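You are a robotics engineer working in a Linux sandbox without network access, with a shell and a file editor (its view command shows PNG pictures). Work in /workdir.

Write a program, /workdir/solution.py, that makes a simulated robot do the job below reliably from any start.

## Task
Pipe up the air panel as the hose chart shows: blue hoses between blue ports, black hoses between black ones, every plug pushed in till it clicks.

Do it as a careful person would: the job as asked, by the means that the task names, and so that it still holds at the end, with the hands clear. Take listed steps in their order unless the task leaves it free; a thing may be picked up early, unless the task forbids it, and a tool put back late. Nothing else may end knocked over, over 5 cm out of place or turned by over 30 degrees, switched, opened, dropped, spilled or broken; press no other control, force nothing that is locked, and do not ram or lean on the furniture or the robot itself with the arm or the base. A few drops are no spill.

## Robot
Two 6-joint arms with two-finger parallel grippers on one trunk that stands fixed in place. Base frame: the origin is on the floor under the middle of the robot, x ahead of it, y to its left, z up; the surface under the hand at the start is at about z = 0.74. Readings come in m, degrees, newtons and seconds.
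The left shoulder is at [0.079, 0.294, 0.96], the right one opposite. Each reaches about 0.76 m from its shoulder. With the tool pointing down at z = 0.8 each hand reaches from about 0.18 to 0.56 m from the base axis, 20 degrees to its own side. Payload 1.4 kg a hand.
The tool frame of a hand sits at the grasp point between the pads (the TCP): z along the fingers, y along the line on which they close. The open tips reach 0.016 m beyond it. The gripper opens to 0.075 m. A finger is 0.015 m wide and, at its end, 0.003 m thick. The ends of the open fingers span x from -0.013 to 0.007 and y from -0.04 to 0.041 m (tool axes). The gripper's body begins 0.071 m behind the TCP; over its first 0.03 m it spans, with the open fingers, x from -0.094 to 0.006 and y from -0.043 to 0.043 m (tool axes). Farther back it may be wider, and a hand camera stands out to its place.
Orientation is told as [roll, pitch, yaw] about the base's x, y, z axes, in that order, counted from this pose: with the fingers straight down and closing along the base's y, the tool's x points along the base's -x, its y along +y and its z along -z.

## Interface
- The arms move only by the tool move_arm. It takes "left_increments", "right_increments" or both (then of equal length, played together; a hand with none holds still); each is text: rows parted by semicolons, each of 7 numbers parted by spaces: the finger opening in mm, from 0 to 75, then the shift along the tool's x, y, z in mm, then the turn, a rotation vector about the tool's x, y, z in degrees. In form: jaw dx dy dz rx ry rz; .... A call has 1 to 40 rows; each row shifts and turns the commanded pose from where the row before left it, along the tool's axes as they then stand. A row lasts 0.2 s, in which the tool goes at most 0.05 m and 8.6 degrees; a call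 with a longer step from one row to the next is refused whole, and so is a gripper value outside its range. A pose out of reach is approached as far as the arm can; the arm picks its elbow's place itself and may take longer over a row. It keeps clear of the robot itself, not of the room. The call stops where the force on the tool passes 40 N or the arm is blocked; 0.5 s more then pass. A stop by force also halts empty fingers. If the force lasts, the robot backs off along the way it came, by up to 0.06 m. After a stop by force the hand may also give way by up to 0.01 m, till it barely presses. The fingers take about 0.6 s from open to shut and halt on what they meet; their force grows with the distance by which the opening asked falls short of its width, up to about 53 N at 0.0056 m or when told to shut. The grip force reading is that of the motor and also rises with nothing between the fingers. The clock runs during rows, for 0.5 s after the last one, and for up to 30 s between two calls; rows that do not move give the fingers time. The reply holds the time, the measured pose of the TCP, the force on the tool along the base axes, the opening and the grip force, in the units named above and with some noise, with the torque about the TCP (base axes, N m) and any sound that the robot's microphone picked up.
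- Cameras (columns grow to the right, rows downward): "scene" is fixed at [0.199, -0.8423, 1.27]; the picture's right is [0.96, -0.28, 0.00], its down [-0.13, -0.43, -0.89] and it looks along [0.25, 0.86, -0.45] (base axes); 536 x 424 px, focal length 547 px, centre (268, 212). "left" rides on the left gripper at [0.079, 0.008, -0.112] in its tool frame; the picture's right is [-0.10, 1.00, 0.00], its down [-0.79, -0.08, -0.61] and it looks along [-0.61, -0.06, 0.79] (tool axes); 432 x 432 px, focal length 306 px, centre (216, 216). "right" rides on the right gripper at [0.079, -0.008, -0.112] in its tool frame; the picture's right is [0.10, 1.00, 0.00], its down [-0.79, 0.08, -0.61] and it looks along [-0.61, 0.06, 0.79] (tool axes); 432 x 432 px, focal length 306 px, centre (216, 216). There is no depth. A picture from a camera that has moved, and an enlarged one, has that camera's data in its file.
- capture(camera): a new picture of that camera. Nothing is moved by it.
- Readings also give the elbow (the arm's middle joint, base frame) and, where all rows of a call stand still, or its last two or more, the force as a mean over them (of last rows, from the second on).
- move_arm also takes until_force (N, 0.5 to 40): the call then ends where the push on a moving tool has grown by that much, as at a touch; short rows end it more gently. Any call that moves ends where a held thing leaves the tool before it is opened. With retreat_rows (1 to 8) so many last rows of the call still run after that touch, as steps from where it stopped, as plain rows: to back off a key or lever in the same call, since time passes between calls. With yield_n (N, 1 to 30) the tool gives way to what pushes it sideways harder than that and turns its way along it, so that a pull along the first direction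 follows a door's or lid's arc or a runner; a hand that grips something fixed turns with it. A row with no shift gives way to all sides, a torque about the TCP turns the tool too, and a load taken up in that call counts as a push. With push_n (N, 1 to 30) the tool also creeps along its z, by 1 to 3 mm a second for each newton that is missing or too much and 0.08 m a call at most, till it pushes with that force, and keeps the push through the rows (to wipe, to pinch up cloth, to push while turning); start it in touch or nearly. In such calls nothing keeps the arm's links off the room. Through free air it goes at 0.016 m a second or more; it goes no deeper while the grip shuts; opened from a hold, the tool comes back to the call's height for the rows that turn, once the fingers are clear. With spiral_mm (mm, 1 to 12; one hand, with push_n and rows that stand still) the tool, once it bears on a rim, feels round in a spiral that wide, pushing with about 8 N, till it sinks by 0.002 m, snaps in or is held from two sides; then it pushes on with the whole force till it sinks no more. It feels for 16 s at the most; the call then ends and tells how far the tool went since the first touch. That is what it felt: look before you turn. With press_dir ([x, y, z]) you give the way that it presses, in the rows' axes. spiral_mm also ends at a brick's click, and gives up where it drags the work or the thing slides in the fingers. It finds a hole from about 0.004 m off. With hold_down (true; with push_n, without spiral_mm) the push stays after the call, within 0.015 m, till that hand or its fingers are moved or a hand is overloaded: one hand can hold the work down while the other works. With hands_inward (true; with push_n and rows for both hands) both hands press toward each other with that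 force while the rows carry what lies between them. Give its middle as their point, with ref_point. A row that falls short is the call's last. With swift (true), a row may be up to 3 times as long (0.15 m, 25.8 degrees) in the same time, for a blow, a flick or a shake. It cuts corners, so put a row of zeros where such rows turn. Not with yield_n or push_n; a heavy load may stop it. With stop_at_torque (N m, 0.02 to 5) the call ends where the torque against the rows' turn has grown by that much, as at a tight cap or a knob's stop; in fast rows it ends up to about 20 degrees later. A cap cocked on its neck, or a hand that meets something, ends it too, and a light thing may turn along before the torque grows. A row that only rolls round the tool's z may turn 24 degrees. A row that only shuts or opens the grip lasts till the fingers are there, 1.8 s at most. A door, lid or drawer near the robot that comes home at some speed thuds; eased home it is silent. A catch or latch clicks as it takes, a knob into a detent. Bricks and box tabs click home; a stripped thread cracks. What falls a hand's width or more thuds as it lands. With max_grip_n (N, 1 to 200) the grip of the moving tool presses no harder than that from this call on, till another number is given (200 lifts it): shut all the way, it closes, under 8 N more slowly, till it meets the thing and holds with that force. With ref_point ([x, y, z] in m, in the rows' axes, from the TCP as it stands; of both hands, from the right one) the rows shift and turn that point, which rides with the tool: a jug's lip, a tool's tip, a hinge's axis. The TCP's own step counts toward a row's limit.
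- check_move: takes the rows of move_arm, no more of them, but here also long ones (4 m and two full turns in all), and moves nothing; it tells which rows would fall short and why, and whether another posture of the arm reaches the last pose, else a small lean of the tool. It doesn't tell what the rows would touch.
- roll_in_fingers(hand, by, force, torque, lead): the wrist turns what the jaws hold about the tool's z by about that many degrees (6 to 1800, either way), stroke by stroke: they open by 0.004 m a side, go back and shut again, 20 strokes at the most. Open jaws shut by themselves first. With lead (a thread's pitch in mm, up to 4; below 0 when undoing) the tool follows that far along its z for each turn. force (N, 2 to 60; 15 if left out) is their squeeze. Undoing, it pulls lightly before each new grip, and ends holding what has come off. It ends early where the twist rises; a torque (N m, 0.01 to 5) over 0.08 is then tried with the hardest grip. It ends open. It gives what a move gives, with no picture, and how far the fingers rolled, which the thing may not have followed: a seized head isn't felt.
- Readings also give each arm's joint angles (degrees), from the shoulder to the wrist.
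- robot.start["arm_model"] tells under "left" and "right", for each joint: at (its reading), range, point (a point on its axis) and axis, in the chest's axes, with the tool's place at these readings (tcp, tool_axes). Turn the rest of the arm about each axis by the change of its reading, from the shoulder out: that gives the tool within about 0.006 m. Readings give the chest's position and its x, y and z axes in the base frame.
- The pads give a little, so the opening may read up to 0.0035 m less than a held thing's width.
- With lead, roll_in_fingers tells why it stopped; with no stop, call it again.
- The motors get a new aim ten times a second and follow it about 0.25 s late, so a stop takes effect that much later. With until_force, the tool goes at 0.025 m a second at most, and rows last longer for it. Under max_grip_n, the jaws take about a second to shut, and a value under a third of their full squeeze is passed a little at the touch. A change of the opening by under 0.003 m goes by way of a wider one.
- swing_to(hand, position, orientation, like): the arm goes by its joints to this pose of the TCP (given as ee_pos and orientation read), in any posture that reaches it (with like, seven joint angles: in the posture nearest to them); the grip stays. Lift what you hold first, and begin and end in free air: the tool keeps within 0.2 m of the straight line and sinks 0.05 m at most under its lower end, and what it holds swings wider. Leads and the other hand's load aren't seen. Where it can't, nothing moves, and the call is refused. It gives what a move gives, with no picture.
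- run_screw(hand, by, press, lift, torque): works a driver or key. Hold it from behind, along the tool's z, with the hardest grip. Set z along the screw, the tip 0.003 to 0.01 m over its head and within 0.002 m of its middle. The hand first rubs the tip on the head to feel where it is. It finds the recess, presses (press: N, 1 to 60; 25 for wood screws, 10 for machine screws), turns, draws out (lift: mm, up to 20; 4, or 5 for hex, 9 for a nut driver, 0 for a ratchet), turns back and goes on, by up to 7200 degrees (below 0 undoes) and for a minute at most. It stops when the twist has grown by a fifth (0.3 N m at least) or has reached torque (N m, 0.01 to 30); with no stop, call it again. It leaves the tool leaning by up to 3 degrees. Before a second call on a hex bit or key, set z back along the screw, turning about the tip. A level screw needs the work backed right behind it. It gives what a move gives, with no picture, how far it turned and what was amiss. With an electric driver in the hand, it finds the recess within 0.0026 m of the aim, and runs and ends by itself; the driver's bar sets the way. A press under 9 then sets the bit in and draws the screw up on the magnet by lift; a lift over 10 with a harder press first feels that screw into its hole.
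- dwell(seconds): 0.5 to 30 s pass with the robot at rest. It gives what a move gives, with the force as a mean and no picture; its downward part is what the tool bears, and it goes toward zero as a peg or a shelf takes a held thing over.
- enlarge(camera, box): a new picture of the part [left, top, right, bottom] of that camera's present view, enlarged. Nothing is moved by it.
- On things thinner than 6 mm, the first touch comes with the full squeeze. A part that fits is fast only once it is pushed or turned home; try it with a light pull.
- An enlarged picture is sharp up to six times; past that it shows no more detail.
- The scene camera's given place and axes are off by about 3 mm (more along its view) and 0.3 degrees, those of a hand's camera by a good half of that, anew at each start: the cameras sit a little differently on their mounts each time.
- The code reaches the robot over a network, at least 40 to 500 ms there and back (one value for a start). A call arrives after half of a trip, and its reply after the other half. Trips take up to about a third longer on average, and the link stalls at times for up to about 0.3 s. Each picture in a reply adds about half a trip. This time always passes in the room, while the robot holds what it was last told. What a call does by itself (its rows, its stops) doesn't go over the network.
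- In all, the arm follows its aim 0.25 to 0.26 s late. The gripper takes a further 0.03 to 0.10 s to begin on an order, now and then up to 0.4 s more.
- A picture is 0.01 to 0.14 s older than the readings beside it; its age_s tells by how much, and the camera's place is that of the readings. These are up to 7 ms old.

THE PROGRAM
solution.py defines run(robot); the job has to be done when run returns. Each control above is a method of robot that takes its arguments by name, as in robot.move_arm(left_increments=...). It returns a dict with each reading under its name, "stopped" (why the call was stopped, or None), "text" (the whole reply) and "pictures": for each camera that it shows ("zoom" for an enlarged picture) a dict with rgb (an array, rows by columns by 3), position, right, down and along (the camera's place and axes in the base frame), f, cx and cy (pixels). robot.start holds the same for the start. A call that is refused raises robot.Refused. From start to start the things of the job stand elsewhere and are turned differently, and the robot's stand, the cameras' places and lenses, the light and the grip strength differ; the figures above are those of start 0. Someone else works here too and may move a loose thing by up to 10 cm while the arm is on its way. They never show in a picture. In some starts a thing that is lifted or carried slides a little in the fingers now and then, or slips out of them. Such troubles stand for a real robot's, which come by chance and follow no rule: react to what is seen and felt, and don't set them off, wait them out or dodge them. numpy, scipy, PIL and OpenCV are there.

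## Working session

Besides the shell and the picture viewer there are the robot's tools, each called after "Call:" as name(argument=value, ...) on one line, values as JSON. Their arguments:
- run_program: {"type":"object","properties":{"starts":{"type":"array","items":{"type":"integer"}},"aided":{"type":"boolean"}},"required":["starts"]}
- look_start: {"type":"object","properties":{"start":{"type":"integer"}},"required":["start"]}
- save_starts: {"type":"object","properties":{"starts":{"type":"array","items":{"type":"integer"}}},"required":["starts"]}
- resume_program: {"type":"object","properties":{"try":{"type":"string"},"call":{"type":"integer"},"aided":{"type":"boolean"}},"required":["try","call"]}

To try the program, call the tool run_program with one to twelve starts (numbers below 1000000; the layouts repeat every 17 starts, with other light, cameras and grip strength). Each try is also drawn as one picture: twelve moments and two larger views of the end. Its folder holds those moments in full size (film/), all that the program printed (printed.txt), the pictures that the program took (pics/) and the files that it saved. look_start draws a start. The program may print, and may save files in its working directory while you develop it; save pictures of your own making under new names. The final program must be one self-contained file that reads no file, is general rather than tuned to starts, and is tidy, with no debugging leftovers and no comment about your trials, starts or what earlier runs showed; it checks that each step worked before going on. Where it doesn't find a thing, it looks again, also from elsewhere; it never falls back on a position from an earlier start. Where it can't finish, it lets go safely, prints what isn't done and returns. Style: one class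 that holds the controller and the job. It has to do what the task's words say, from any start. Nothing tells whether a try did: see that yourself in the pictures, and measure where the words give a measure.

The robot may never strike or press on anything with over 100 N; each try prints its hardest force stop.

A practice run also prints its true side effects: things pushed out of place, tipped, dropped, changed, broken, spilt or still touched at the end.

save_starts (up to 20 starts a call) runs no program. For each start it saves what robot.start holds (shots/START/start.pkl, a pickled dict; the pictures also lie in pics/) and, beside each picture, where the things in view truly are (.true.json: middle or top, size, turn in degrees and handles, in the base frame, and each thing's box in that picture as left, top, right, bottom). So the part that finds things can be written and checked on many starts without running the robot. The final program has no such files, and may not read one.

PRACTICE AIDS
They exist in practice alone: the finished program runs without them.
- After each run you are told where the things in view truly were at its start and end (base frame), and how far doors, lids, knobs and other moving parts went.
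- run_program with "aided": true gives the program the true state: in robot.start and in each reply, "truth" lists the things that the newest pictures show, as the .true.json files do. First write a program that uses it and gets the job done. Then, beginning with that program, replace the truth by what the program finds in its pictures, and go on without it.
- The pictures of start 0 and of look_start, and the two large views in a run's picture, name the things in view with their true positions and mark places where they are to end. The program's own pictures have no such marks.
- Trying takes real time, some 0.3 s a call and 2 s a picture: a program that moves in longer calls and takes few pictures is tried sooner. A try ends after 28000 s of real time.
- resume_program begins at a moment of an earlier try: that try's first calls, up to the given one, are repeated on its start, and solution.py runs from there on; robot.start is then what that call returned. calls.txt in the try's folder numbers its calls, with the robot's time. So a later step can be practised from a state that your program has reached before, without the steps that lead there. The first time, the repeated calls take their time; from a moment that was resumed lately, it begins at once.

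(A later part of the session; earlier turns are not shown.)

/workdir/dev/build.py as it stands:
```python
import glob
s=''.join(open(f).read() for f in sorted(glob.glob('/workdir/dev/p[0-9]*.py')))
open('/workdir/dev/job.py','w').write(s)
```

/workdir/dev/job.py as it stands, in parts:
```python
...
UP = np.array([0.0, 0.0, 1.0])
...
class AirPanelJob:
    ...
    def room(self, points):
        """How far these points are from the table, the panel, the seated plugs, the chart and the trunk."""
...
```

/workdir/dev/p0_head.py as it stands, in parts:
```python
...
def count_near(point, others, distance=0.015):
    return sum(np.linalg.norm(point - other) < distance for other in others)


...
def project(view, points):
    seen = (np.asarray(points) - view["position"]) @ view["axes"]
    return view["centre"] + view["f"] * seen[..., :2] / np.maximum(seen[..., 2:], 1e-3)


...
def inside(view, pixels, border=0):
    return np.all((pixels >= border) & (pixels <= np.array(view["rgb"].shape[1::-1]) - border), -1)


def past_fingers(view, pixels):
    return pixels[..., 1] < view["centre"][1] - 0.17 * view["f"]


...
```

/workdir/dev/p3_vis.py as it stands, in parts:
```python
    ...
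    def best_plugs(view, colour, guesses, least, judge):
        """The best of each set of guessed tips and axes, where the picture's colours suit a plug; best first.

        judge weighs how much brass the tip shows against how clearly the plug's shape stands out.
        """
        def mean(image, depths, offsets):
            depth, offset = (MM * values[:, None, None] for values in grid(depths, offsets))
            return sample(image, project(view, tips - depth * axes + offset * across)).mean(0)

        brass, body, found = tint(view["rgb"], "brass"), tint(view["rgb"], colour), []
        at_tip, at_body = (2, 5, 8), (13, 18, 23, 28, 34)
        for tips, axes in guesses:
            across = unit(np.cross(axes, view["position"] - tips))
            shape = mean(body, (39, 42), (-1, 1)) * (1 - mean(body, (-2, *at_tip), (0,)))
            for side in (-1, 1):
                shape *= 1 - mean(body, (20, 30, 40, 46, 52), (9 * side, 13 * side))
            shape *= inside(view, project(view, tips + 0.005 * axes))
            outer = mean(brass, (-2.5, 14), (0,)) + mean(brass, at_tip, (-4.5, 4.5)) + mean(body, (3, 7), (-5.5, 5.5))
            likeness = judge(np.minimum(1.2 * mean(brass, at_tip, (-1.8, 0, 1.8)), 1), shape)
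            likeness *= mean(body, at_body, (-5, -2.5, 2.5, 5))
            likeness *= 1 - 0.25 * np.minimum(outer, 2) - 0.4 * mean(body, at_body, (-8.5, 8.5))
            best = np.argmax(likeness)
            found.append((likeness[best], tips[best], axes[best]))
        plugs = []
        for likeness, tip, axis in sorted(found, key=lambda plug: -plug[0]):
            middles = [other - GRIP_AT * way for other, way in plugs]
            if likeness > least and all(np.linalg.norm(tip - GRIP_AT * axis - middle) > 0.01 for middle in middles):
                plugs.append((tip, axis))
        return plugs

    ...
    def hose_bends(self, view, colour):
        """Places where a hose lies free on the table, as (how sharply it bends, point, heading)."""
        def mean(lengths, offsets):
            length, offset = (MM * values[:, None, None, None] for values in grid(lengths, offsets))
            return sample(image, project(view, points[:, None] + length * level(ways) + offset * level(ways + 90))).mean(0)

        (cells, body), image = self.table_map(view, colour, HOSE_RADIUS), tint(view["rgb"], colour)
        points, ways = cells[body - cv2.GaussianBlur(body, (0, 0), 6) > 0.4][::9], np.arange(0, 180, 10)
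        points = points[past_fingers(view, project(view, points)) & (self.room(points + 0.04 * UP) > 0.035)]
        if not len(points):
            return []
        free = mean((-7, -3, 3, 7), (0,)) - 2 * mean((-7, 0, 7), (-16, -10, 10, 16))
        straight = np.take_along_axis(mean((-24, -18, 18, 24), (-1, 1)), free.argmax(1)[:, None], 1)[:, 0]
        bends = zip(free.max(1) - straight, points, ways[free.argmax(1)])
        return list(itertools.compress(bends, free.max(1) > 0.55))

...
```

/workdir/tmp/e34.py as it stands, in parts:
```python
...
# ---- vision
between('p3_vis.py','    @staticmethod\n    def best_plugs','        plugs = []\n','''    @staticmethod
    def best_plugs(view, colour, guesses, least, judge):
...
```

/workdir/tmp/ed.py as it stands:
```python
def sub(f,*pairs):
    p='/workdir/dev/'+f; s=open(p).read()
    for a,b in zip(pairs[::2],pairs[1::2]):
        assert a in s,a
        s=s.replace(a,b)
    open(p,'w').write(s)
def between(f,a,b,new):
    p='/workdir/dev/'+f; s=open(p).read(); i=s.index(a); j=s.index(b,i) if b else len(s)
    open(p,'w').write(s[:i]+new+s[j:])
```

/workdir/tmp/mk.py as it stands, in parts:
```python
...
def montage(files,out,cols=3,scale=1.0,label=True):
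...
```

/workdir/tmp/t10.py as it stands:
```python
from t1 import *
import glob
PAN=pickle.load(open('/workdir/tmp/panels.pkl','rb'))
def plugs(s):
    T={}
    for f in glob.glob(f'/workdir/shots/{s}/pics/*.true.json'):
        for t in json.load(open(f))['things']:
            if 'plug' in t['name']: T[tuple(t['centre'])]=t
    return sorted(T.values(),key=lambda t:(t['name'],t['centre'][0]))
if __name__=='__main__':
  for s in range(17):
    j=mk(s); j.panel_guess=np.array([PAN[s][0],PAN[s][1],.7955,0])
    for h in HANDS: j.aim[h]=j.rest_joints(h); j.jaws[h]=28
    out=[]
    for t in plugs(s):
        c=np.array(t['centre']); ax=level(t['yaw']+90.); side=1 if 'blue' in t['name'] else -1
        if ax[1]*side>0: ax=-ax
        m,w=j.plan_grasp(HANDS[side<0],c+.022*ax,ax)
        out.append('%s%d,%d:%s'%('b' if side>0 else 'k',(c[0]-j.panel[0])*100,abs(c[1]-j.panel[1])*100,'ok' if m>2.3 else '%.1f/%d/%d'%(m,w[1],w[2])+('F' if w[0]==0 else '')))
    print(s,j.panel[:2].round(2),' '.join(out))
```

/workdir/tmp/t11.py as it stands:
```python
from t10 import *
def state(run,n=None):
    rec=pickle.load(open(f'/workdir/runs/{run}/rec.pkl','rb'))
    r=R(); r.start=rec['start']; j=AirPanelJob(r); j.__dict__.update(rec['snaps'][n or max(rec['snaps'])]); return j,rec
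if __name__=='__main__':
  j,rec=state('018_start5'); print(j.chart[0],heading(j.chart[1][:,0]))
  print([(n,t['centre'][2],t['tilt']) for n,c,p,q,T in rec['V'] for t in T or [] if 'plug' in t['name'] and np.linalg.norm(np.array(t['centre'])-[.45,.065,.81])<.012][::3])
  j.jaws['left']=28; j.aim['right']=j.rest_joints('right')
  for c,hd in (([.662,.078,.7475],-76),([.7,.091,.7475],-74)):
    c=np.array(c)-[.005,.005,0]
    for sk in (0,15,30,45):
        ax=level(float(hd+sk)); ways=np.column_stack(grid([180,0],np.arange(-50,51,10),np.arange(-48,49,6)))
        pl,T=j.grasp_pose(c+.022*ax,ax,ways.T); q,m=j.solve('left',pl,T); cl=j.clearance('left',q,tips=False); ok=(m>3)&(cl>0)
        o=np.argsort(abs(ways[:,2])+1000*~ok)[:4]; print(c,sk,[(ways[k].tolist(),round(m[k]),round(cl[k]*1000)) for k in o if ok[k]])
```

```bash
cd /workdir; cat dev/p5_pick.py dev/p6_hang.py
```

```text
    # ---------------------------------------------------------------- taking a plug from the table

    def plan_grasp(self, hand, tip, axis):
        """The merit (up to 1) of the best way to take a lying plug, and the hand's skew, lean and bank."""
        skew, lean, bank = ways = np.array(grid(np.arange(-24, 25, 8), [PICK_LEAN, 31], np.arange(-16, 17, 8)))
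        places, tools = self.grasp_pose(tip, axis, ways)
        rating = np.minimum(*(self.rate(hand, places + rise * UP, tools, 0.012, tips=False)[1] for rise in (0, HOVER)))
        merit = (rating > 0.1) * (0.6 + 0.4 * rating) * np.exp((lean - PICK_LEAN) / 50 - (bank / 26) ** 2 - (skew / 42) ** 2)
        return merit.max(), ways[:, merit.argmax()]

    @staticmethod
    def grasp_pose(tip, axis, way):
        tools = tool_axes(heading(axis) + 180 + way[0], way[1], way[2])
        return tip - GRIP_AT * axis - tools @ PAD, tools

    @staticmethod
    def crowding(view, tip, axis):
        """How much lies where the fingers go beside a plug, from 0 to 1."""
        depth, offset = (MM * values[:, None] for values in grid(np.arange(16, 40, 2), np.r_[-18:-10, 11:19]))
        pixels = project(view, tip - depth * axis + offset * np.cross(UP, axis))
        covered = sum(sample(tint(view["rgb"], colour), pixels) for colour in COLOURS)
        return min(1.0, 6 * np.mean(past_fingers(view, pixels) * covered))

    def survey(self, hand, colour):
        """Look over one side of the table; gives the best grasp of a loose plug, and the hoses' bends."""
        best, bends, known, self.lying = (0,), [], self.lying, []
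        self.park(OTHER[hand])
        self.jaws[hand] = 75
        for looks, (along, across) in enumerate(SURVEY_SPOTS):
            spot = np.r_[self.panel[:2] + [along, SIDE[hand] * across], self.table]
            view = self.look_at(hand, spot, 0.28, 90 * SIDE[hand], 20)
            if view is None:
                continue
            bends += self.hose_bends(view, colour)
            for tip, axis in self.lying_plugs(view, colour):
                self.lying.append(tip)
                crowded, (merit, way) = self.crowding(view, tip, axis), self.plan_grasp(hand, tip, axis)
                merit *= (1 - 0.5 * crowded) * 0.5 ** count_near(tip, self.misses)
                for port in self.half_fitted():
                    merit *= np.linalg.norm(tip - self.ports()[port]) < HOSE_SPAN and not count_near(tip, known)
                best = max(best, (merit, way, tip, axis, crowded), key=lambda entry: entry[0])
            if best[0] > max(0.75 - 0.1 * looks, FAIR_GRASP):
                break
        if self.half_fitted():
            self.lying = known
        return best, [bend for bend in bends if count_near(bend[1], self.lying, 0.24)]

    def fetch(self, colour):
        """Take a loose plug of this colour, or else lay a hose out so that one can be taken."""
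        for hand in HANDS if colour == "blue" else HANDS[::-1]:
            (merit, *grasp), bends = self.survey(hand, colour)
            by_bend = merit < (0.01 if self.just_laid_out else FAIR_GRASP) and not self.half_fitted()
            self.just_laid_out = by_bend and self.lay_out(hand, bends)
            if self.just_laid_out:
                return
            if merit > 0:
                self.pick(hand, colour, *grasp)
                return
        raise Setback(f"no loose {colour} plug is to be seen within reach")

    def lay_out(self, hand, bends):
        """Take a hose by its bend and lay it beside the panel, plugs inward; tells whether one was in reach."""
        if not bends:
            return False
        sharpness, points, ways = (np.array(values)[:, None] for values in zip(*bends))
        flip, lean = grid((0, 180), np.arange(-30, 31, 15))
        tools, self.jaws[hand] = tool_axes(ways + flip, lean), 34
        places = points - tools @ PAD
        joints, merit = self.rate(hand, places + HOVER * UP, tools, hoses=True)
        merit = np.minimum(merit, self.rate(hand, places, tools, 0.02, tips=False)[1])
        missed = np.array([count_near(point, self.misses, 0.03) for point in points])[:, None]
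        best = np.unravel_index(np.argmax((merit > 0.3) * (3 + merit + sharpness - abs(lean) / 90 - missed)), merit.shape)
        if merit[best] <= 0.3:
            return False
        self.misses.append(points[best[0], 0])
        self.travel({hand: joints[best]})
        self.reach(hand, places[best] + 0.008 * UP, tools[best], 0.003)
        self.lower(hand, places[best][2] - 0.003)
        self.set_jaws(hand, 0, rest=4)
        self.glide(hand, HOVER * UP, 0.01)
        if not 0.001 < self.state[hand + "_width"] < 0.007:
            raise Setback(f"the {hand} hand caught no hose")
        high = np.r_[self.panel[:2] + [0.02, 0.19 * SIDE[hand]], self.table + 0.24]
        self.travel({hand: self.solve(hand, high, tool_axes(0, 0))[0]}, 0.025)
        self.glide(hand, [0, 0.01 * SIDE[hand], -0.06], 0.01)
        self.glide(hand, [0, 0.19 * SIDE[hand], -0.15], 0.015)
        self.let_go(hand)
        return True

    def pick(self, hand, colour, way, tip, axis, crowded):
        self.misses.append(tip)
        self.lying = [other for other in self.lying if np.linalg.norm(other - tip) > 0.06]
        self.jaws[hand] = 28 + abs(way[0]) / 4
        place, tool = self.grasp_pose(tip, axis, way)
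        self.travel({hand: self.solve(hand, place + HOVER * UP, tool)[0]})
        for height in (0.018, 0.007):
            view = self.close_up(hand, tip - 0.02 * axis, 0.042)
            seen = [plug for plug in self.lying_plugs(view, colour) if angle(plug[1], axis) < 20]
            seen.sort(key=lambda plug: np.linalg.norm(plug[0] - tip))
            if not seen or np.linalg.norm(seen[0][0] - tip) > 0.018:
                raise Setback("the plug isn't where it was")
            tip, axis, _ = self.fit_plug(view, *seen[0], np.eye(3), [0.002, 0.002, 0.002, 0.01, 0.01, 0.05])
            place, tool = self.grasp_pose(tip, axis, way)
            if crowded > 0.3 and height < 0.01:
                self.set_jaws(hand, 19 + abs(way[0]) / 3, rest=2)
            self.reach(hand, place + height * UP, tool, 0.0015)
        self.lower(hand, place[2] - 0.001)
        self.grip(hand, tip, axis)
        self.glide(hand, HOVER * UP, 0.01)
        self.check_grip(hand)
        self.misses.pop()
        self.measure_held(hand, colour)

    def grip(self, hand, tip, axis):
        place, tool = self.pose(hand)
        self.set_jaws(hand, 0, rest=4)
        self.held[hand], self.tips_seen[hand] = ((tip - place) @ tool * [1, 0, 1], unit(axis @ tool * [1, 0, 1])), []

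    def check_grip(self, *hands):
        for hand in hands:
            width = self.state[hand + "_width"]
            if not 0.009 < width < 0.0145:
                self.held[hand] = None
                raise Setback(f"the {hand} hand holds no plug (opening {width / MM:.1f} mm)")

    def held_plug(self, hand):
        place, tool = self.pose(hand)
        return place + tool @ self.held[hand][0], tool @ self.held[hand][1]

    def measure_held(self, hand, colour, view=None):
        """See how the plug sits in the fingers; tells whether this look agrees with the last ones."""
        tip, axis = self.held_plug(hand)
        view = view or self.close_up(hand, tip - 0.015 * axis, 0.032)
        found = self.plug_near(view, colour, tip, axis, 0.012, 10, held=True)
        if found is None:
            return False
        place, tool = self.pose(hand)
        seen = self.tips_seen[hand] = self.tips_seen[hand][-2:] + [(found[0] - place) @ tool]
        self.held[hand] = np.median(seen, axis=0), unit(found[1] @ tool * [1, 0, 1])
        return np.linalg.norm(seen[-1] - self.held[hand][0]) < 0.002

    def sits_well(self, hand):
        """Whether the hand can stand the plug upright on a port and stay clear of the panel."""
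        tip, axis = self.held[hand]
        return 44 < angle(axis, UP) < 66 and axis[0] > 0 and 0.02 < (tip - PAD) @ axis < 0.036

    def lay_down(self, hand):
        """Draw a plug that sits badly to a free place on the table where it can be taken well, and let it go."""
        along, across, way = grid(np.arange(-0.11, 0.11, 0.03), np.arange(0.01, 0.26, 0.02), np.arange(-250, -69, 15))
        tips = np.column_stack([self.panel[0] + along, self.panel[1] + SIDE[hand] * across, self.table + 0 * along])
        tips, axes = tips + BODY_RADIUS * UP, level(SIDE[hand] * way)
        tip, axis = self.held[hand]
        tools = tool_axes(heading(axes) + 180 * (axis[0] > 0), np.sign(axis[0]) * (90 - angle(axis, UP)))
        places = tips - tools @ tip
        behind, merit = self.rate(hand, places + 0.03 * UP - 0.1 * axes, tools, 0.015)
        for poses in ((places, tools), self.grasp_pose(tips, axes, (0, PICK_LEAN, 0))):
            merit = np.minimum(merit, self.rate(hand, *poses, 0.025, tips=False)[1])
        merit = np.minimum(merit, self.room(tips - GRIP_AT * axes + 0.02 * UP) / 0.025)
        for other in self.lying:
            merit = np.minimum(merit, np.linalg.norm((tips - other)[:, :2] * [1, 0.4], axis=1) / 0.08)
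        for port in self.half_fitted():
            merit = np.minimum(merit, (HOSE_SPAN - np.linalg.norm(tips - 0.07 * axes - self.ports()[port], axis=1)) / 0.05)
        k = np.argmax(merit + 3 * (merit > 0.2) - abs(way + 100) / 150 - abs(along) - 2 * abs(across - 0.21))
        if merit[k] <= 0:
            raise Setback("there is no place to lay the plug down")
        if self.half_fitted():
            behind[k] = self.solve(hand, places[k] + 0.03 * UP, tools[k])[0]
        self.travel({hand: behind[k]}, 0.025)
        self.reach(hand, places[k] + 0.015 * UP, tools[k], 0.004)
        self.lower(hand, places[k][2])
        self.let_go(hand)

    # ---------------------------------------------------------------- taking the other plug in the air

    def hang_offset(self, hand, tools):
        """From the tool to the middle of the plug that hangs at the far end of the held hose."""
        tip, axis = self.held[hand]
        out = -tools @ axis
        half = np.radians(angle(out, -UP))[..., None] / 2
        bend = 2 * HOSE_BEND * (np.sin(half) * unit(out * [1, 1, 0]) + (1 - np.cos(half)) * UP)
        return tools @ (tip - PLUG_LENGTH * axis + 2 * PAD) + bend - (HOSE_LENGTH + PLUG_LENGTH - GRIP_AT) * UP

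    def taking_joints(self, hand, points, back, axis=-UP, other_joints=None):
        """The best joints, and their rating, to wait this far from each point where a plug hangs."""
        yaws, tilt = SIDE[hand] * np.arange(-100, 1, 10), self.lined_up(np.eye(3), -UP, axis)
        tools, ahead = tilt @ tool_axes(yaws, TAKE_LEAN), level(yaws) @ tilt.T
        places = points[..., None, :] - tools @ PAD
        tools = np.broadcast_to(tools, places.shape + (3,))
        rating = self.rate(hand, places + 0.02 * ahead, tools, hoses=True, other_joints=other_joints)[1]
        joints, waiting = self.rate(hand, places - back * ahead, tools, hoses=True, other_joints=other_joints)
        rating = np.minimum(rating, waiting) - abs(SIDE[hand] * yaws + 45) / 300
        best = np.argmax(rating, -1)[..., None]
        return np.take_along_axis(joints, best[..., None], -2)[..., 0, :], rating.max(-1)

    def plan_meeting(self, holder):
        """The holder's joints for dangling the free plug where the other hand can take it, and that place.

        The hose leaves the holder toward the other hand, so that it can't wind round the fingers later.
        """
        along, across = grid(np.arange(-0.08, 0.07, 0.02), np.arange(0.05, 0.24, 0.02))
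        points = np.column_stack([self.panel[0] + along, self.panel[1] + SIDE[holder] * across,
                                  np.full(len(along), self.table + HANG_HEIGHT)])
        yaw, lean, roll = grid(np.arange(-45, 31, 15), np.arange(-95, -44, 10), np.arange(-120, 121, 15))
        tools = tool_axes(SIDE[holder] * yaw, lean) @ turn(np.outer(np.radians(roll), UP))
        axis = self.held[holder][1]
        tools = tools[(tools @ axis)[:, 1] * SIDE[holder] > 0.5 * abs(axis[0])]
        places = points[:, None] - self.hang_offset(holder, tools)
        joints, margin = self.solve(holder, places, np.broadcast_to(tools, places.shape + (3,)))
        holding = np.minimum((margin - 3) / 12, 1) - abs(angle(tools @ axis, UP) - 80) / 100
        holding -= abs(heading(tools[..., 2])) / 300
        joints = joints[range(len(points)), holding.argmax(1)]
        taking = self.taking_joints(OTHER[holder], points, 0.08, other_joints=joints[:, None])[1]
        best = np.argmax(np.minimum(holding.max(1), taking) + 2 * across - 2 * abs(along + 0.04))
        return joints[best], points[best]

    def lift_hose(self, holder):
        """Raise the held plug till the other one hangs free; gives the place where it should hang."""
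        joints, point = self.plan_meeting(holder)
        if abs(joints[5] - self.aim[holder][5]) > 1.5:
            place = np.r_[point[0], point[1] + 0.06 * SIDE[holder], self.table + 0.25]
            fingers_down = self.solve(holder, place, tool_axes(0, -12))[0]
            for roll in (self.aim[holder][5], joints[5]):
                self.travel({holder: np.r_[fingers_down[:5], roll]}, 0.03)
        self.travel({holder: joints}, 0.025)
        self.check_grip(holder)
        return point

    def find_hanging(self, hand, colour, point):
        """Wait near where a plug should hang and look for it, also from farther back; gives its tip and axis."""
        for look, (back, rise) in enumerate(((0.08, 0), (0.11, 0.04), (0.11, -0.02))):
            rise += 0.02 * (self.setbacks % 3)
            self.travel({hand: self.taking_joints(hand, point + rise * UP, back)[0]})
            self.call("dwell", seconds=2)
            view = self.capture(hand) if look else self.close_up(hand, point, 0.08)
            plug = self.plug_near(view, colour, point - GRIP_AT * UP, -UP, 0.06 + 0.025 * look, 20 + 10 * look)
            if plug:
                return plug
        raise Setback("the hanging plug isn't to be seen")

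    def take_hanging(self, holder, colour):
        hand, point = OTHER[holder], self.lift_hose(holder)
        self.jaws[hand] = 60
        tip, axis = self.find_hanging(hand, colour, point)
        if self.taking_joints(hand, tip - GRIP_AT * axis, 0.05, axis)[1] < 0.3:
            self.glide(holder, np.minimum(point - tip + GRIP_AT * axis, [1, 1, 0]), step=0.01)
            tip, axis = self.find_hanging(hand, colour, point)
        joints, rating = self.taking_joints(hand, tip - GRIP_AT * axis, 0.05, axis)
        if rating < -0.2:
            raise Setback("the plug hangs out of reach")
        self.travel({hand: joints}, 0.02)
        slant, tool = np.radians(-TAKE_LEAN), self.aimed(hand)[1]
        for k in range(7):
            self.check_grip(holder)
            view = self.close_up(hand, tip - 0.02 * axis, 0.035 if k else 0.055)
            plug = self.plug_near(view, colour, tip, axis, 0.03, 16)
            if plug is None:
                raise Setback("the hanging plug was lost from sight")
            tip, axis = plug
            ahead = unit(np.cross(axis, np.cross(tool[:, 2], axis)))
            grip = tip - GRIP_AT * axis + 0.001 * (ahead - axis)
            miss = grip - self.pose(hand)[0] - self.pose(hand)[1] @ PAD
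            if k and np.all(np.abs([miss @ ahead, miss @ tool[:, 1], miss @ axis]) < [0.003, 0.007, 0.0025]):
                self.grip(hand, tip, axis)
                self.check_grip(hand, holder)
                self.measure_held(hand, colour)
                return
            if k > 1 and miss @ ahead > 0.005:
                slant, grip = slant + 0.05, grip - 0.005 * ahead
            wanted = self.lined_up(tool, [np.sin(slant), 0, np.cos(slant)], axis)
            if self.rate(hand, grip - wanted @ PAD, wanted)[1] > 0:
                tool = wanted
            self.jaws[hand] = 40
            self.reach(hand, grip - tool @ PAD, tool, 0.002, 0.012)
        raise Setback("the hanging plug keeps dodging the fingers")

    @staticmethod
    def lined_up(tools, local, direction):
        """These tool axes, turned the shortest way till a direction in the tool frame lies as wanted."""
        now = tools @ local
        return turn(unit(np.cross(now, direction)) * np.radians(angle(now, direction))[..., None]) @ tools

    def let_go(self, hand, distance=0.05):
        self.set_jaws(hand, max(self.jaws[hand], 28), rest=2)
        self.held[hand] = None
        self.draw_back(hand, distance)

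    def hand_over(self, hand):
        """Let a plug that sits badly hang from the other hand, so that it can be taken anew."""
        joints, point = self.plan_meeting(OTHER[hand])
        below = self.taking_joints(hand, point + 0.06 * UP, 0.02, other_joints=joints)[0]
        self.travel({OTHER[hand]: joints, hand: below}, 0.025)
        self.let_go(hand)
```

```bash
cd /workdir; cat dev/p7_seat.py dev/p8_main.py dev/wrap.py; cat tmp/t27.py
```

```text
    # ---------------------------------------------------------------- seating a plug

    def upright(self, hand, point, yaw):
        """The pose that stands the held plug upright with its tip at this point."""
        tip, axis = self.held[hand]
        tools = self.lined_up(tool_axes(yaw, PICK_LEAN - 90), axis, -UP)
        return point - tools @ tip, tools

    def plan_seating(self, hand, port):
        """Yaws for seating a plug in this port, with the joints to wait over it and their merits."""
        yaws, top = SIDE[hand] * np.arange(-110, 31, 7), self.ports()[port]
        away = self.rest_joints(OTHER[hand])
        joints, merit = self.rate(hand, *self.upright(hand, top + 0.05 * UP, yaws), other_joints=away)
        merit = np.minimum(merit, (self.solve(hand, *self.upright(hand, top + ARCH_TOP * UP, yaws))[1] - 3) / 6)
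        down = self.rate(hand, *self.upright(hand, top - TIP_LENGTH * UP, yaws), 0.02, other_joints=away, tips=False)[1]
        merit = np.minimum(merit, down)
        for other in self.ports()[list(self.seated)]:
            behind = np.clip((top - other) @ level(yaws).T, 0, 0.16)[:, None]
            merit = np.minimum(merit, np.linalg.norm(top - behind * level(yaws) - other, axis=1) / 0.03)
        return yaws, joints, merit - abs(SIDE[hand] * yaws + 50) / 200

    def bring_to_ports(self, targets):
        """Carry the held plugs over the fitted hoses and down to their ports; gives each hand's yaw."""
        plans = {hand: self.plan_seating(hand, port) for hand, port in targets.items()}
        if len(plans) == 2:
            (_, left, left_merit), (_, right, right_merit) = plans["left"], plans["right"]
            apart = self.clearance("left", np.broadcast_to(left[:, None], (len(left), *right.shape)), right)
            merit = np.minimum(np.minimum.outer(left_merit, right_merit), apart / 0.02)
            merit = merit + 0.2 * np.add.outer(left_merit, right_merit)
            picks = dict(zip(HANDS, np.unravel_index(merit.argmax(), merit.shape)))
        else:
            picks = {hand: plan[2].argmax() for hand, plan in plans.items()}
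        yaws = {hand: plans[hand][0][k] for hand, k in picks.items()}
        above = {hand: self.upright(hand, self.ports()[port] + ARCH_TOP * UP, yaws[hand]) for hand, port in targets.items()}
        self.travel({hand: self.solve(hand, *above[hand])[0] for hand in targets}, 0.025)
        self.play({hand: self.line(hand, (0.05 - ARCH_TOP) * UP) for hand in targets}, 0.02)
        self.check_grip(*targets)
        return yaws

    def line_up(self, hand, port, yaw, offset):
        """Guide the plug's tip by camera till it stands just over the port; gives the point aimed at."""
        colour, tops = COLOURS[port % 2], [self.ports()[port]]
        top = tops[0]
        self.measure_held(hand, colour)
        for look, height in enumerate((0.018, 0.007, 0.007, 0.012, 0.007, 0.007)):
            self.reach(hand, *self.upright(hand, top + offset + height * UP, yaw), step=0.012)
            self.check_grip(hand)
            view = self.close_up(hand, top + (0.008 + height / 2) * UP, 0.026 + height / 2)
            seen = self.fit_port(view, top)
            if seen is not None:
                tops.append(seen)
                top = np.median(tops + [seen], axis=0)
            steady = self.measure_held(hand, colour, view) or look > 3
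            if steady and height < 0.01 and np.linalg.norm((self.held_plug(hand)[0] - top - offset)[:2]) < 0.0013:
                break
        return top + offset

    def rim_miss(self, hand, port):
        """How far from the hole a pressed plug is seen to stand on the port's rim, or None."""
        tip, axis = self.held_plug(hand)
        view = self.close_up(hand, tip + 0.008 * UP, 0.028)
        hole, plug = self.fit_port(view, tip), self.plug_near(view, COLOURS[port % 2], tip, axis, 0.012, 10, held=True)
        if hole is None or plug is None:
            return None
        standing = on_plane(view, project(view, plug[0]), hole)
        on_rim = 0.001 < np.linalg.norm(standing - hole) < COLLAR_RADIUS and np.linalg.norm(standing - tip) < 0.007
        return standing - hole if on_rim else None

    def press(self, hand, force, shift):
        """Add a force straight down through the plug's tip, by the joints' aims, while the hand shifts."""
        _, _, points, axes = self.true_chain(hand, self.joints(hand))
        strain = force * (np.cross(self.held_plug(hand)[0] - points, axes) @ UP) / STIFFNESS
        self.glide(hand, shift, 0.005, strain=strain)

    def push_home(self, hand, port, top):
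        """Lower the plug into the port and press till it clicks; where it stands on the rim, gives its miss."""
        clicks, miss = self.clicks, None
        self.glide(hand, top - 0.005 * UP - self.held_plug(hand)[0], step=0.004)
        slack, depth = self.aim[hand] - self.joints(hand), self.held_plug(hand)[0][2]
        for presses, force in enumerate((6, 5, 4, 4, 4, 3)):
            tip = self.held_plug(hand)[0]
            if presses == 3 and self.clicks == clicks and tip[2] > top[2] - 0.009:
                miss = self.rim_miss(hand, port)
            if self.clicks > clicks or miss is not None:
                break
            self.press(hand, force, 0.7 * (top - tip) * [1, 1, 0] + (tip[2] - depth) * UP)
            depth = tip[2]
        if self.clicks > clicks:
            self.seated.add(port)
        self.play({hand: np.array([self.aim[hand], self.joints(hand) + slack])}, step=0.01)
        return miss

    def seat(self, hand, port, yaw):
        offset = np.zeros(3)
        for ahead in (-0.002, 0.002, -0.0035, 0):
            miss = self.push_home(hand, port, self.line_up(hand, port, yaw, offset))
            if port in self.seated:
                self.let_go(hand, 0.1)
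                self.park(hand)
                return
            self.glide(hand, 0.02 * UP, 0.005)
            offset = ahead * level(yaw) if miss is None else np.clip(offset - 0.8 * miss, -0.005, 0.005)
        raise Setback(f"the plug doesn't click into {PORT_NAMES[port]}")


    # ---------------------------------------------------------------- the job

    def step(self, pair):
        """Do the next thing that this hose needs."""
        colour = COLOURS[pair[0] % 2]
        free = sorted((port for port in pair if port not in self.seated), key=lambda port: -PORTS[port, 1])
        holders = [hand for hand in HANDS if self.held[hand]]
        self.check_grip(*holders)
        awkward = [hand for hand in holders if not self.sits_well(hand)]
        if not holders:
            self.fetch(colour)
        elif awkward == holders[:1] == holders:
            self.lay_down(holders[0])
        elif len(holders) < len(free):
            self.take_hanging(holders[0], colour)
        elif awkward:
            self.hand_over(awkward[0])
        else:
            targets = dict(zip(holders, free))
            yaws = self.bring_to_ports(targets)
            for hand, port in targets.items():
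                self.seat(hand, port, yaws[hand])

    def back_off(self):
        """After a setback, let go of what is seated or badly caught and draw the empty hands out of the way."""
        for hand in HANDS:
            tip = self.held[hand] and self.held_plug(hand)[0]
            if tip is not None and count_near(tip + TIP_LENGTH * UP, self.ports()[list(self.seated)]):
                self.held[hand] = None
            if not self.held[hand] and not self.parked(hand):
                self.let_go(hand)
                self.park(hand)

    def persist(self, name, step, done):
        """Repeat a step till its work is done, recovering from setbacks; tells whether it got done."""
        shaken, self.setbacks = False, 0
        for _ in range(40):
            try:
                if shaken:
                    shaken = False
                    self.back_off()
                if done() or self.setbacks > 9:
                    break
                step()
            except Setback as setback:
                print(f"{name}: {setback}")
                shaken, self.setbacks = True, self.setbacks + 1
        return done()

    def prepare(self):
        self.find_panel()
        self.calibrate()
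        self.pairs = self.read_chart()

    def clear_hands(self):
        """Put down what is still held and go to rest."""
        for hand in HANDS:
            if self.held[hand] and self.setbacks < 3:
                self.lay_down(hand)
            elif self.held[hand]:
                self.let_go(hand)
        self.park(*HANDS)

    def run(self):
        self.persist("getting ready", self.prepare, lambda: self.pairs)
        for pair in sorted(self.pairs, key=lambda pair: (abs(PORTS[pair[1], 1]), PORTS[pair[1], 1], -pair[1])):
            if not self.persist(PORT_NAMES[pair[1]], lambda: self.step(pair), lambda: self.seated.issuperset(pair)):
                break
        self.persist("clearing the hands", self.clear_hands, lambda: self.parked(*HANDS) and not any(self.held.values()))
        missing = [name for port, name in enumerate(PORT_NAMES) if port not in self.seated]
        print("Not piped up: " + ", ".join(missing) if missing else "All twelve plugs have clicked in.")


def run(robot):
    AirPanelJob(robot).run()
"""Development wrapper: logs calls, records pictures and state, compares with the truth."""
import sys,os,pickle,traceback,copy
from job import *
np.set_printoptions(precision=4,suppress=True,linewidth=200,legacy='1.25')
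def mm(v): return np.round(np.asarray(v)*1000,1)
class Dbg(AirPanelJob):
    def __init__(s,robot):
        super().__init__(robot); s.V=[]; s.n=0; s.snaps={}; s.truth=[]; s.depth=0
    def snapshot(s):
        return copy.deepcopy({k:getattr(s,k) for k in s.__dict__ if k not in('robot','V','snaps','state','sightings','arms','depth','find_panel','calibrate')})
    def call(s,name,**k):
        r=super().call(name,**k); s.n+=1
        if r.get('truth'): s.truth=r['truth']
        if name in('capture','enlarge'):
            c=k['camera']; s.V.append((s.n,c,r['pictures']['zoom' if name=='enlarge' else c],None if c=='scene' else s.joints(c),r.get('truth')))
        lag=max([np.linalg.norm(s.reading(h)[0]-s.command[h][0]) for h in HANDS if h+'_increments' in k] or [0])
        if lag>.02 and not getattr(s,'pushing',0): s.say('LAG %.0f'%(lag*1000),[f.name for f in traceback.extract_stack()[-5:-2]],*[(h,'aim',np.degrees(s.aim[h]).round(),'is',np.degrees(s.joints(h)).round()) for h in HANDS if h+'_increments' in k])
        if name=='move_arm':
            E={k:str(v)[:400] for k,v in r.items() if k not in s.robot.start and k!='heard'}
            if E: print(s.n,E,file=open('text.log','a'))
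            if lag>.02: print(s.n,r['text'],file=open('full.log','a'))
        if r.get('stopped') or r.get('heard'): s.say('  !!',name,r.get('stopped'),r.get('heard'))
        with open('calls.log','a') as f:
            print(s.n,'%.1f'%s.state['t'],name,*['| %s %s lag %s F %s w %.1f'%(h[0],s.pose(h)[0].round(3),mm(s.reading(h)[0]-s.command[h][0]),s.state[h+'_ft_force'],s.state[h+'_width']*1000) for h in HANDS if h+'_increments' in k],r.get('heard') or '',file=f)
        return r
    def say(s,*a): print('#%d t%.0f'%(s.n,s.state['t']),*a)
    def vs(s,plug):
        if plug is None: return 'None'
        c=plug[0]-0.022*plug[1]; T=[t for t in s.truth if 'plug' in t['name']]
        if not T or min(np.linalg.norm(c-t['centre']) for t in T)>.025: return 'c %s ax %s'%(c.round(3),plug[1].round(2))
        t=min(T,key=lambda t:np.linalg.norm(c-t['centre']))
        return 'c %s err %s tilt %.0f/%s'%(c.round(3),mm(c-t['centre']),angle(plug[1],-UP),t['tilt'])
    def plug_near(s,view,colour,tip,axis,reach,tilt,held=False):
        r=super().plug_near(view,colour,tip,axis,reach,tilt,held)
        if not held: s.say('  hanging',s.vs(r),'moved',None if r is None else mm(r[0]-tip))
        return r
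    def measure_held(s,hand,colour,view=None):
        r=super().measure_held(hand,colour,view); t,a=s.held[hand]
        s.say('  held',hand,r,'tip',mm(t),'ang %.1f side %.1f'%(np.degrees(np.arctan2(a[2],a[0])),np.degrees(a[1])),'out %.1f'%((t-PAD)@a*1000),'off %.1f'%(np.cross(t-PAD,a)[1]*1000),s.vs(s.held_plug(hand))); return r
    def fit_port(s,view,p):
        r=super().fit_port(view,p); s.say('  port',None if r is None else (r.round(4),mm(r-p))); return r
    def rim_miss(s,hand,port):
        r=super().rim_miss(hand,port); T=s.true_plug(s.held_plug(hand)); s.say(' NOTE rim',None if r is None else mm(r),'true',T and T['centre'],'port',s.ports()[port].round(3)); return r
    def lay_out(s,hand,bends):
        s.say(' NOTE lay_out',len(bends)); r=super().lay_out(hand,bends); s.say(' NOTE done',r,s.misses[-1:] and s.misses[-1].round(3)); return r
    def push_home(s,hand,port,top):
        g=s.held_plug(hand)[0]-top; n=s.n; T=s.true_plug(s.held_plug(hand)); s.pushing=1; miss=super().push_home(hand,port,top); r=port in s.seated; s.pushing=0; o=''
        if r and s.truth:
            s.capture(hand); U=s.true_plug(s.held_plug(hand)); yaw=heading(s.pose(hand)[1][:,2]); o='true miss (ahead,left) %s tilt %s'%(mm((T['centre']-g-np.array(U['centre']))@turn(np.radians(yaw)*UP))[:2],T['tilt'])
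        s.say(' pushed',hand,r,'calls',s.n-n,'gap',mm(g),o); return miss
    def true_plug(s,plug):
        c=plug[0]-0.022*plug[1]; T=[t for t in s.truth if 'plug' in t['name']]
        return min(T,key=lambda t:np.linalg.norm(c-t['centre'])) if T else None
    def survey(s,*a):
        r=super().survey(*a); b=r[0]; s.say(' survey',a[0],'%.2f'%b[0],*((b[1],s.vs(b[2:4]),'head %.0f crowd %.1f'%(heading(b[3]),b[4])) if b[0] else ()),'bends',len(r[1])); return r
    def grip(s,hand,tip,axis):
        super().grip(hand,tip,axis); s.say(' grip',hand,s.vs((tip,axis)),'w',s.state[hand+'_width'])
    def lay_down(s,h):
        super().lay_down(h); s.say(' laid',s.pose(h)[0].round(3))
    def plan_meeting(s,h):
        r=super().plan_meeting(h); p,R=s.true_chain(h,r[0])[:2]; s.say(' meeting',r[1].round(3),'holder',p.round(3),'yaw %.0f'%heading(R[:,2]),'bend %.0f'%angle(R@s.held[h][1],UP)); return r
    def bring_to_ports(s,t):
        r=super().bring_to_ports(t); s.say(' at ports',t,r); return r
    def step(s,pair):
        for k in s.seated:
            for t in s.truth:
                if 'plug' in t['name'] and np.linalg.norm((t['centre']-s.ports()[k])[:2])<.015 and (t['centre'][2]>.8085 or t['tilt']>5): s.say('LOOSE',k,t['centre'],t['tilt'])
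        s.snaps[s.n]=s.snapshot(); s.say('STEP',pair,'held',[h for h in HANDS if s.held[h]],'seated',sorted(s.seated)); return super().step(pair)
    def read_chart(s):
        if getattr(s,'pairs_',None): return s.pairs_
        s.pairs_=super().read_chart(); s.say('chart',s.pairs_,'panel',s.panel,[len(x[3]) for x in s.sightings]); return s.pairs_
def go(robot,resume=None,cls=Dbg):
    sys.stdout=open('log.txt','w',buffering=1)
    if resume:
        run,n=resume; rec=pickle.load(open(f'/workdir/runs/{run}/rec.pkl','rb')); now=dict(robot.start)
        class Rb:
            start=rec['start']
            def __getattr__(s,k): return getattr(robot,k)
        j=cls(Rb()); j.__dict__.update(rec['snaps'][n]); j.state.update(now); j.find_panel=j.calibrate=lambda:None
    else: j=cls(robot)
    try: j.run()
    except Exception: traceback.print_exc(file=sys.stdout)
    finally:
        j.say('END seated',sorted(j.seated))
        pickle.dump(dict(start=j.robot.start,last=j.snapshot() if not resume else None,V=j.V,snaps=j.snaps,errors=j.errors,guess=j.panel_guess),open('rec.pkl','wb'))
from t11 import *
import glob
from mk import montage
# bends on survey pictures
ims=[]
for run,ns in (('020_start107',(389,395,378)),('020_start108',(30,)),('020_start115',(119,)),('020_start105',(412,30)),('020_start114',(30,))):
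    j,rec=state(run)
    for n,c,p,q,T in rec['V']:
        if n in ns:
            v=j.calibrated(c,p,q); im=p['rgb'].copy(); t0=time.time(); B=j.hose_bends(v,'blue' if c=='left' else 'black')
            for s,pt,w in sorted(B,key=lambda b:b[0]): cv2.circle(im,tuple(project(v,pt).astype(int)),2,(int(255*np.clip(s,0,1)),int(255*np.clip(1-s,0,1)),0),-1)
            ims.append(cv2.resize(im[::-1,::-1],(320,320))); print(len(B),round(time.time()-t0,2),end='; ')
montage(ims,'a.png',4)
# first looks
for d in sorted(glob.glob('/workdir/runs/020_*')):
    run=d.split('/')[-1]; j,rec=state(run); import re; L=open(d+'/log.txt').read(); out=[]
    for m in re.finditer(r'STEP \((\d+).*\n.* meeting \[(.*?)\].*\n(?:.*LAG.*\n)*#(\d+) t\d+ +hanging (.*)',L):
        col=COLOURS[int(m.group(1))%2]; pt=np.array(m.group(2).split(),float)+[.024,0,0]; n=int(m.group(3)); V=[v for v in rec['V'] if v[0]==n][0]
        r=j.plug_near(j.calibrated(*V[1:4]),col,pt-GRIP_AT*UP,-UP,.06,20); out.append('%d:%s'%(n,'None' if r is None else '%.0f'%(1000*np.linalg.norm(r[0]+GRIP_AT*UP-pt))))
    print(run[-3:],*out)
```

```bash
cd /workdir; cat tmp/t11.py tmp/mk.py tmp/w.py tmp/sum.sh; cat > tmp/t28.py <<'EOF'
from t11 import *
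from mk import montage
import re
ims=[]
for run,n in (('103',46),('105',48),('105',186),('105',352),('107',46),('107',305),('110',45),('114',50)):
    run='020_start'+run; j,rec=state(run); V=[v for v in rec['V'] if v[0]==n][0]
    L=open('/workdir/runs/'+run+'/log.txt').read(); print(re.search(r'#%d t\d+ +hanging.*'%n,L).group(0))
    ims.append(cv2.resize(V[2]['rgb'][::-1,::-1],(400,400)))
montage(ims,'a.png',4)
EOF
cd tmp; python3 t28.py
```

```text
from t10 import *
def state(run,n=None):
    rec=pickle.load(open(f'/workdir/runs/{run}/rec.pkl','rb'))
    r=R(); r.start=rec['start']; j=AirPanelJob(r); j.__dict__.update(rec['snaps'][n or max(rec['snaps'])]); return j,rec
if __name__=='__main__':
  j,rec=state('018_start5'); print(j.chart[0],heading(j.chart[1][:,0]))
  print([(n,t['centre'][2],t['tilt']) for n,c,p,q,T in rec['V'] for t in T or [] if 'plug' in t['name'] and np.linalg.norm(np.array(t['centre'])-[.45,.065,.81])<.012][::3])
  j.jaws['left']=28; j.aim['right']=j.rest_joints('right')
  for c,hd in (([.662,.078,.7475],-76),([.7,.091,.7475],-74)):
    c=np.array(c)-[.005,.005,0]
    for sk in (0,15,30,45):
        ax=level(float(hd+sk)); ways=np.column_stack(grid([180,0],np.arange(-50,51,10),np.arange(-48,49,6)))
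        pl,T=j.grasp_pose(c+.022*ax,ax,ways.T); q,m=j.solve('left',pl,T); cl=j.clearance('left',q,tips=False); ok=(m>3)&(cl>0)
        o=np.argsort(abs(ways[:,2])+1000*~ok)[:4]; print(c,sk,[(ways[k].tolist(),round(m[k]),round(cl[k]*1000)) for k in o if ok[k]])
import sys, numpy as np
from PIL import Image, ImageDraw
def montage(files,out,cols=3,scale=1.0,label=True):
    ims=[Image.open(f).convert('RGB') if isinstance(f,str) else Image.fromarray(f) for f in files]
    if scale!=1: ims=[i.resize((int(i.width*scale),int(i.height*scale)),Image.LANCZOS) for i in ims]
    W=max(i.width for i in ims);H=max(i.height for i in ims)
    rows=(len(ims)+cols-1)//cols
    M=Image.new('RGB',(W*min(cols,len(ims)),H*rows))
    for k,i in enumerate(ims):
        if label and isinstance(files[k],str): ImageDraw.Draw(i).text((3,3),files[k].split('/')[-1][:-4],fill=(255,255,0))
        M.paste(i,((k%cols)*W,(k//cols)*H))
    M.save(out)
if __name__=='__main__':
    montage(sys.argv[4:],sys.argv[1],int(sys.argv[2]),float(sys.argv[3]))
import sys,pickle,glob; sys.path.insert(0,'/workdir/tmp')
from mk import montage
import numpy as np, cv2
ims=[]; A=sys.argv[1:]
while A:
    run,a,b=A[:3]; A=A[3:]; rec=pickle.load(open(glob.glob(f'/workdir/runs/{run}*')[0]+'/rec.pkl','rb'))
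    for n,c,p,q,t in [v for v in rec['V'] if int(a)<=v[0]<=int(b)]:
        im=np.ascontiguousarray(p['rgb'][::-1,::-1] if c!='scene' else p['rgb']).copy(); im=cv2.resize(im,(300,300),interpolation=cv2.INTER_AREA); cv2.putText(im,f'{run[-3:]} {n} {c[0]}',(4,16),0,.55,(255,255,0),2); ims.append(im)
montage(ims[:16],'/workdir/tmp/a.png',4)
#!/bin/bash
# short summary of the latest batch (or of the given run number)
n=${1:-$(ls /workdir/runs | tail -1 | cut -c1-3)}
for d in /workdir/runs/${n}_*; do echo "== $(basename $d) $(grep END $d/log.txt | cut -c1-90)"
 grep "^[A-Z]* b[a-z]*:\|^[A-Za-z.]*Error\|Refused\|LOOSE\|pushed.*False\|laid\|NOTE" $d/log.txt | cut -c1-110 | uniq -c | sed 's/^ *1 /  /'
 grep "!!" $d/log.txt | grep -v "None snap$" | sed 's/the force on the tool passed its limit//; s/(the readings.*)//' | cut -c1-110
 grep LAG $d/log.txt | awk '{printf "%s:%s ",$1,$4} END{if(NR)print ""}' | cut -c1-200
done
#46 t105   hanging c [ 0.395 -0.286  0.895] err [ 2.4 -0.7  0.6] tilt 2/3 moved [35.1 13.1 -2.5]
#48 t102   hanging c [ 0.466 -0.294  0.899] ax [ 0.    0.07 -1.  ] moved [49.1 -2.7  2.2]
#186 t345   hanging c [ 0.453 -0.282  0.898] err [11.5 -8.7  2. ] tilt 2/2 moved [36.9  8.1  1.3]
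#352 t651   hanging c [ 0.412 -0.314  0.908] err [11.9 -8.5  2.6] tilt 2/2 moved [35.1 -5.5 10.9]
#46 t99   hanging c [ 0.437 -0.236  0.899] err [-3.6 -2.8  1.9] tilt 1/2 moved [33.3 15.5  1.4]
#305 t601   hanging c [ 0.422 -0.238  0.897] err [-3.5 -4.6  0.2] tilt 1/2 moved [37.4 13.5 -0.3]
#45 t115   hanging c [ 0.44  -0.283  0.898] err [12.8 -3.7  3.3] tilt 2/2 moved [25.7 14.5  1.9]
#50 t107   hanging c [ 0.446 -0.315  0.9  ] ax [-0.01  0.08 -1.  ] moved [ 44.7 -14.4   3.8]
```

View /workdir/tmp/a.png

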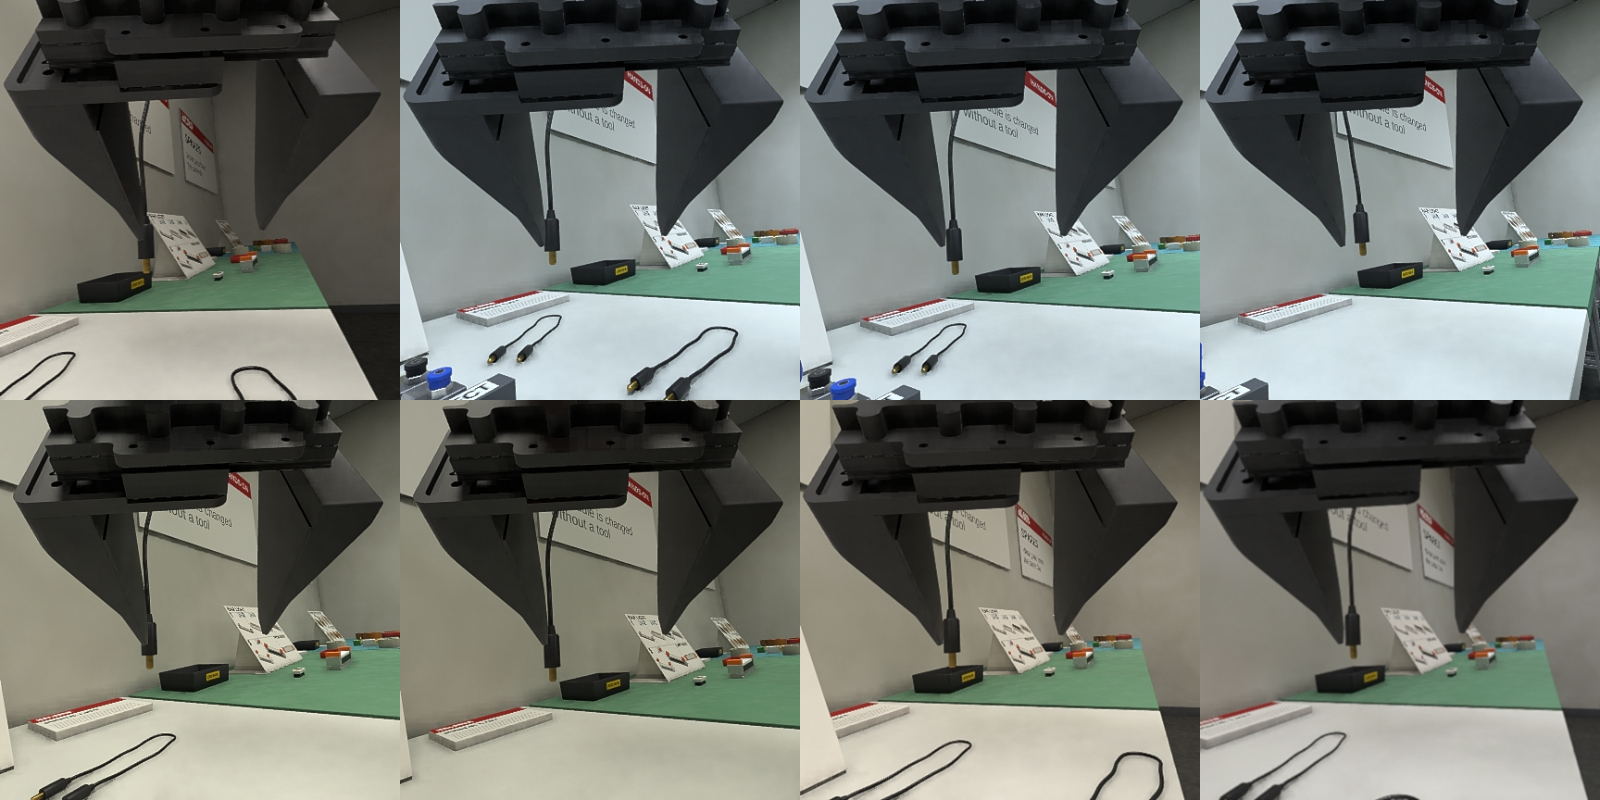

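```bash
cd /workdir; cat > tmp/e35.py <<'EOF'
import sys; sys.path.insert(0,'/workdir/tmp')
from ed import *
sub('p3_vis.py',"""            for side in (-1, 1):
                shape *= 1 - mean(body, (20, 30, 40, 46, 52), (9 * side, 13 * side))
            shape *= inside(view, project(view, tips + 0.005 * axes))
""","""            clear = [1 - mean(body, (20, 30, 40, 46, 52), (9 * side, 13 * side)) for side in (-1, 1)]
            shape *= np.max(clear, 0) * (1 + np.min(clear, 0)) / 2 * inside(view, project(view, tips + 0.005 * axes))
""")
sub('p3_vis.py',"""        points = points[past_fingers(view, project(view, points)) & (self.room(points + 0.04 * UP) > 0.035)]
""","""        pixels = project(view, points)
        points = points[past_fingers(view, pixels) & inside(view, pixels, 20) & (self.room(points + 0.04 * UP) > 0.035)]
""")
sub('p3_vis.py',"""        free = mean((-7, -3, 3, 7), (0,)) - 2 * mean((-7, 0, 7), (-16, -10, 10, 16))
""","""        free = mean((-7, -3, 3, 7), (0,)) - 3 * mean((-7, 0, 7), (-16, -10, -5.5, 5.5, 10, 16))
""")
sub('p5_pick.py',"""        return best, [bend for bend in bends if count_near(bend[1], self.lying, 0.24)]
""","""        return best, [bend for bend in bends if count_near(bend[1], self.lying, 0.24) > 2 * count_near(bend[1], self.lying, 0.07)]
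""")
sub('p6_hang.py',"""        self.jaws[hand] = 60
""","""        self.jaws[hand] = 75
""")
EOF
python3 tmp/e35.py; python3 dev/build.py; cd tmp; python3 t27.py; grep -n "hanging" ../runs/020_start103/log.txt | cut -c1-140 | tail -22
```

```text
61 0.06; 86 0.03; 64 0.03; 24 0.07; 36 0.04; 47 0.06; 78 0.03; 103 46:72 113:16 187:None 198:None 211:None 224:None 237:None 250:None
105 48:None 117:13 186:None 258:24 352:None 500:5
106 45:11 113:15 189:11 259:10 325:19 452:10
107 46:None 108:15 168:10 229:15 305:19
108 62:6 122:15 189:8 255:88 277:94 287:None 296:None 333:None 355:None 371:None
109 46:9 104:13 184:10 261:10 323:12 384:16
110 45:None 113:18 185:6 252:11 320:None 399:10
111 47:11 127:16 196:17 294:11 360:12 442:20
112 47:10 124:24 187:11 293:12 359:9 436:14 455:10
113 46:10 111:7 182:9 240:9 346:8 444:10
114 50:27 117:11 182:15 271:21 356:8
115 48:13 135:15 194:6 262:13 325:10 397:16
116:#235 t480 LAG 316 ['take_hanging', 'find_hanging', 'travel']
117:#237 t482   hanging None moved None
118:#238 t484 LAG 137 ['take_hanging', 'find_hanging', 'travel']
119:#239 t487 LAG 207 ['take_hanging', 'find_hanging', 'travel']
120:#241 t490   hanging None moved None
121:#242 t494 LAG 376 ['take_hanging', 'find_hanging', 'travel']
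122:#244 t497   hanging None moved None
123:EJECT black: the hanging plug isn't to be seen
128:#248 t503 LAG 369 ['take_hanging', 'find_hanging', 'travel']
129:#250 t506   hanging None moved None
130:#251 t508 LAG 184 ['take_hanging', 'find_hanging', 'travel']
131:#252 t510 LAG 235 ['take_hanging', 'find_hanging', 'travel']
132:#254 t513   hanging None moved None
133:#255 t517 LAG 428 ['take_hanging', 'find_hanging', 'travel']
134:#257 t520   hanging None moved None
135:EJECT black: the hanging plug isn't to be seen
150:    self.take_hanging(holders[0], colour)
152:  File "/workdir/dev/job.py", line 1062, in take_hanging
153:    tip, axis = self.find_hanging(hand, colour, point)
155:  File "/workdir/dev/job.py", line 1057, in find_hanging
156:    raise Setback("the hanging plug isn't to be seen")
157:job.Setback: the hanging plug isn't to be seen
```

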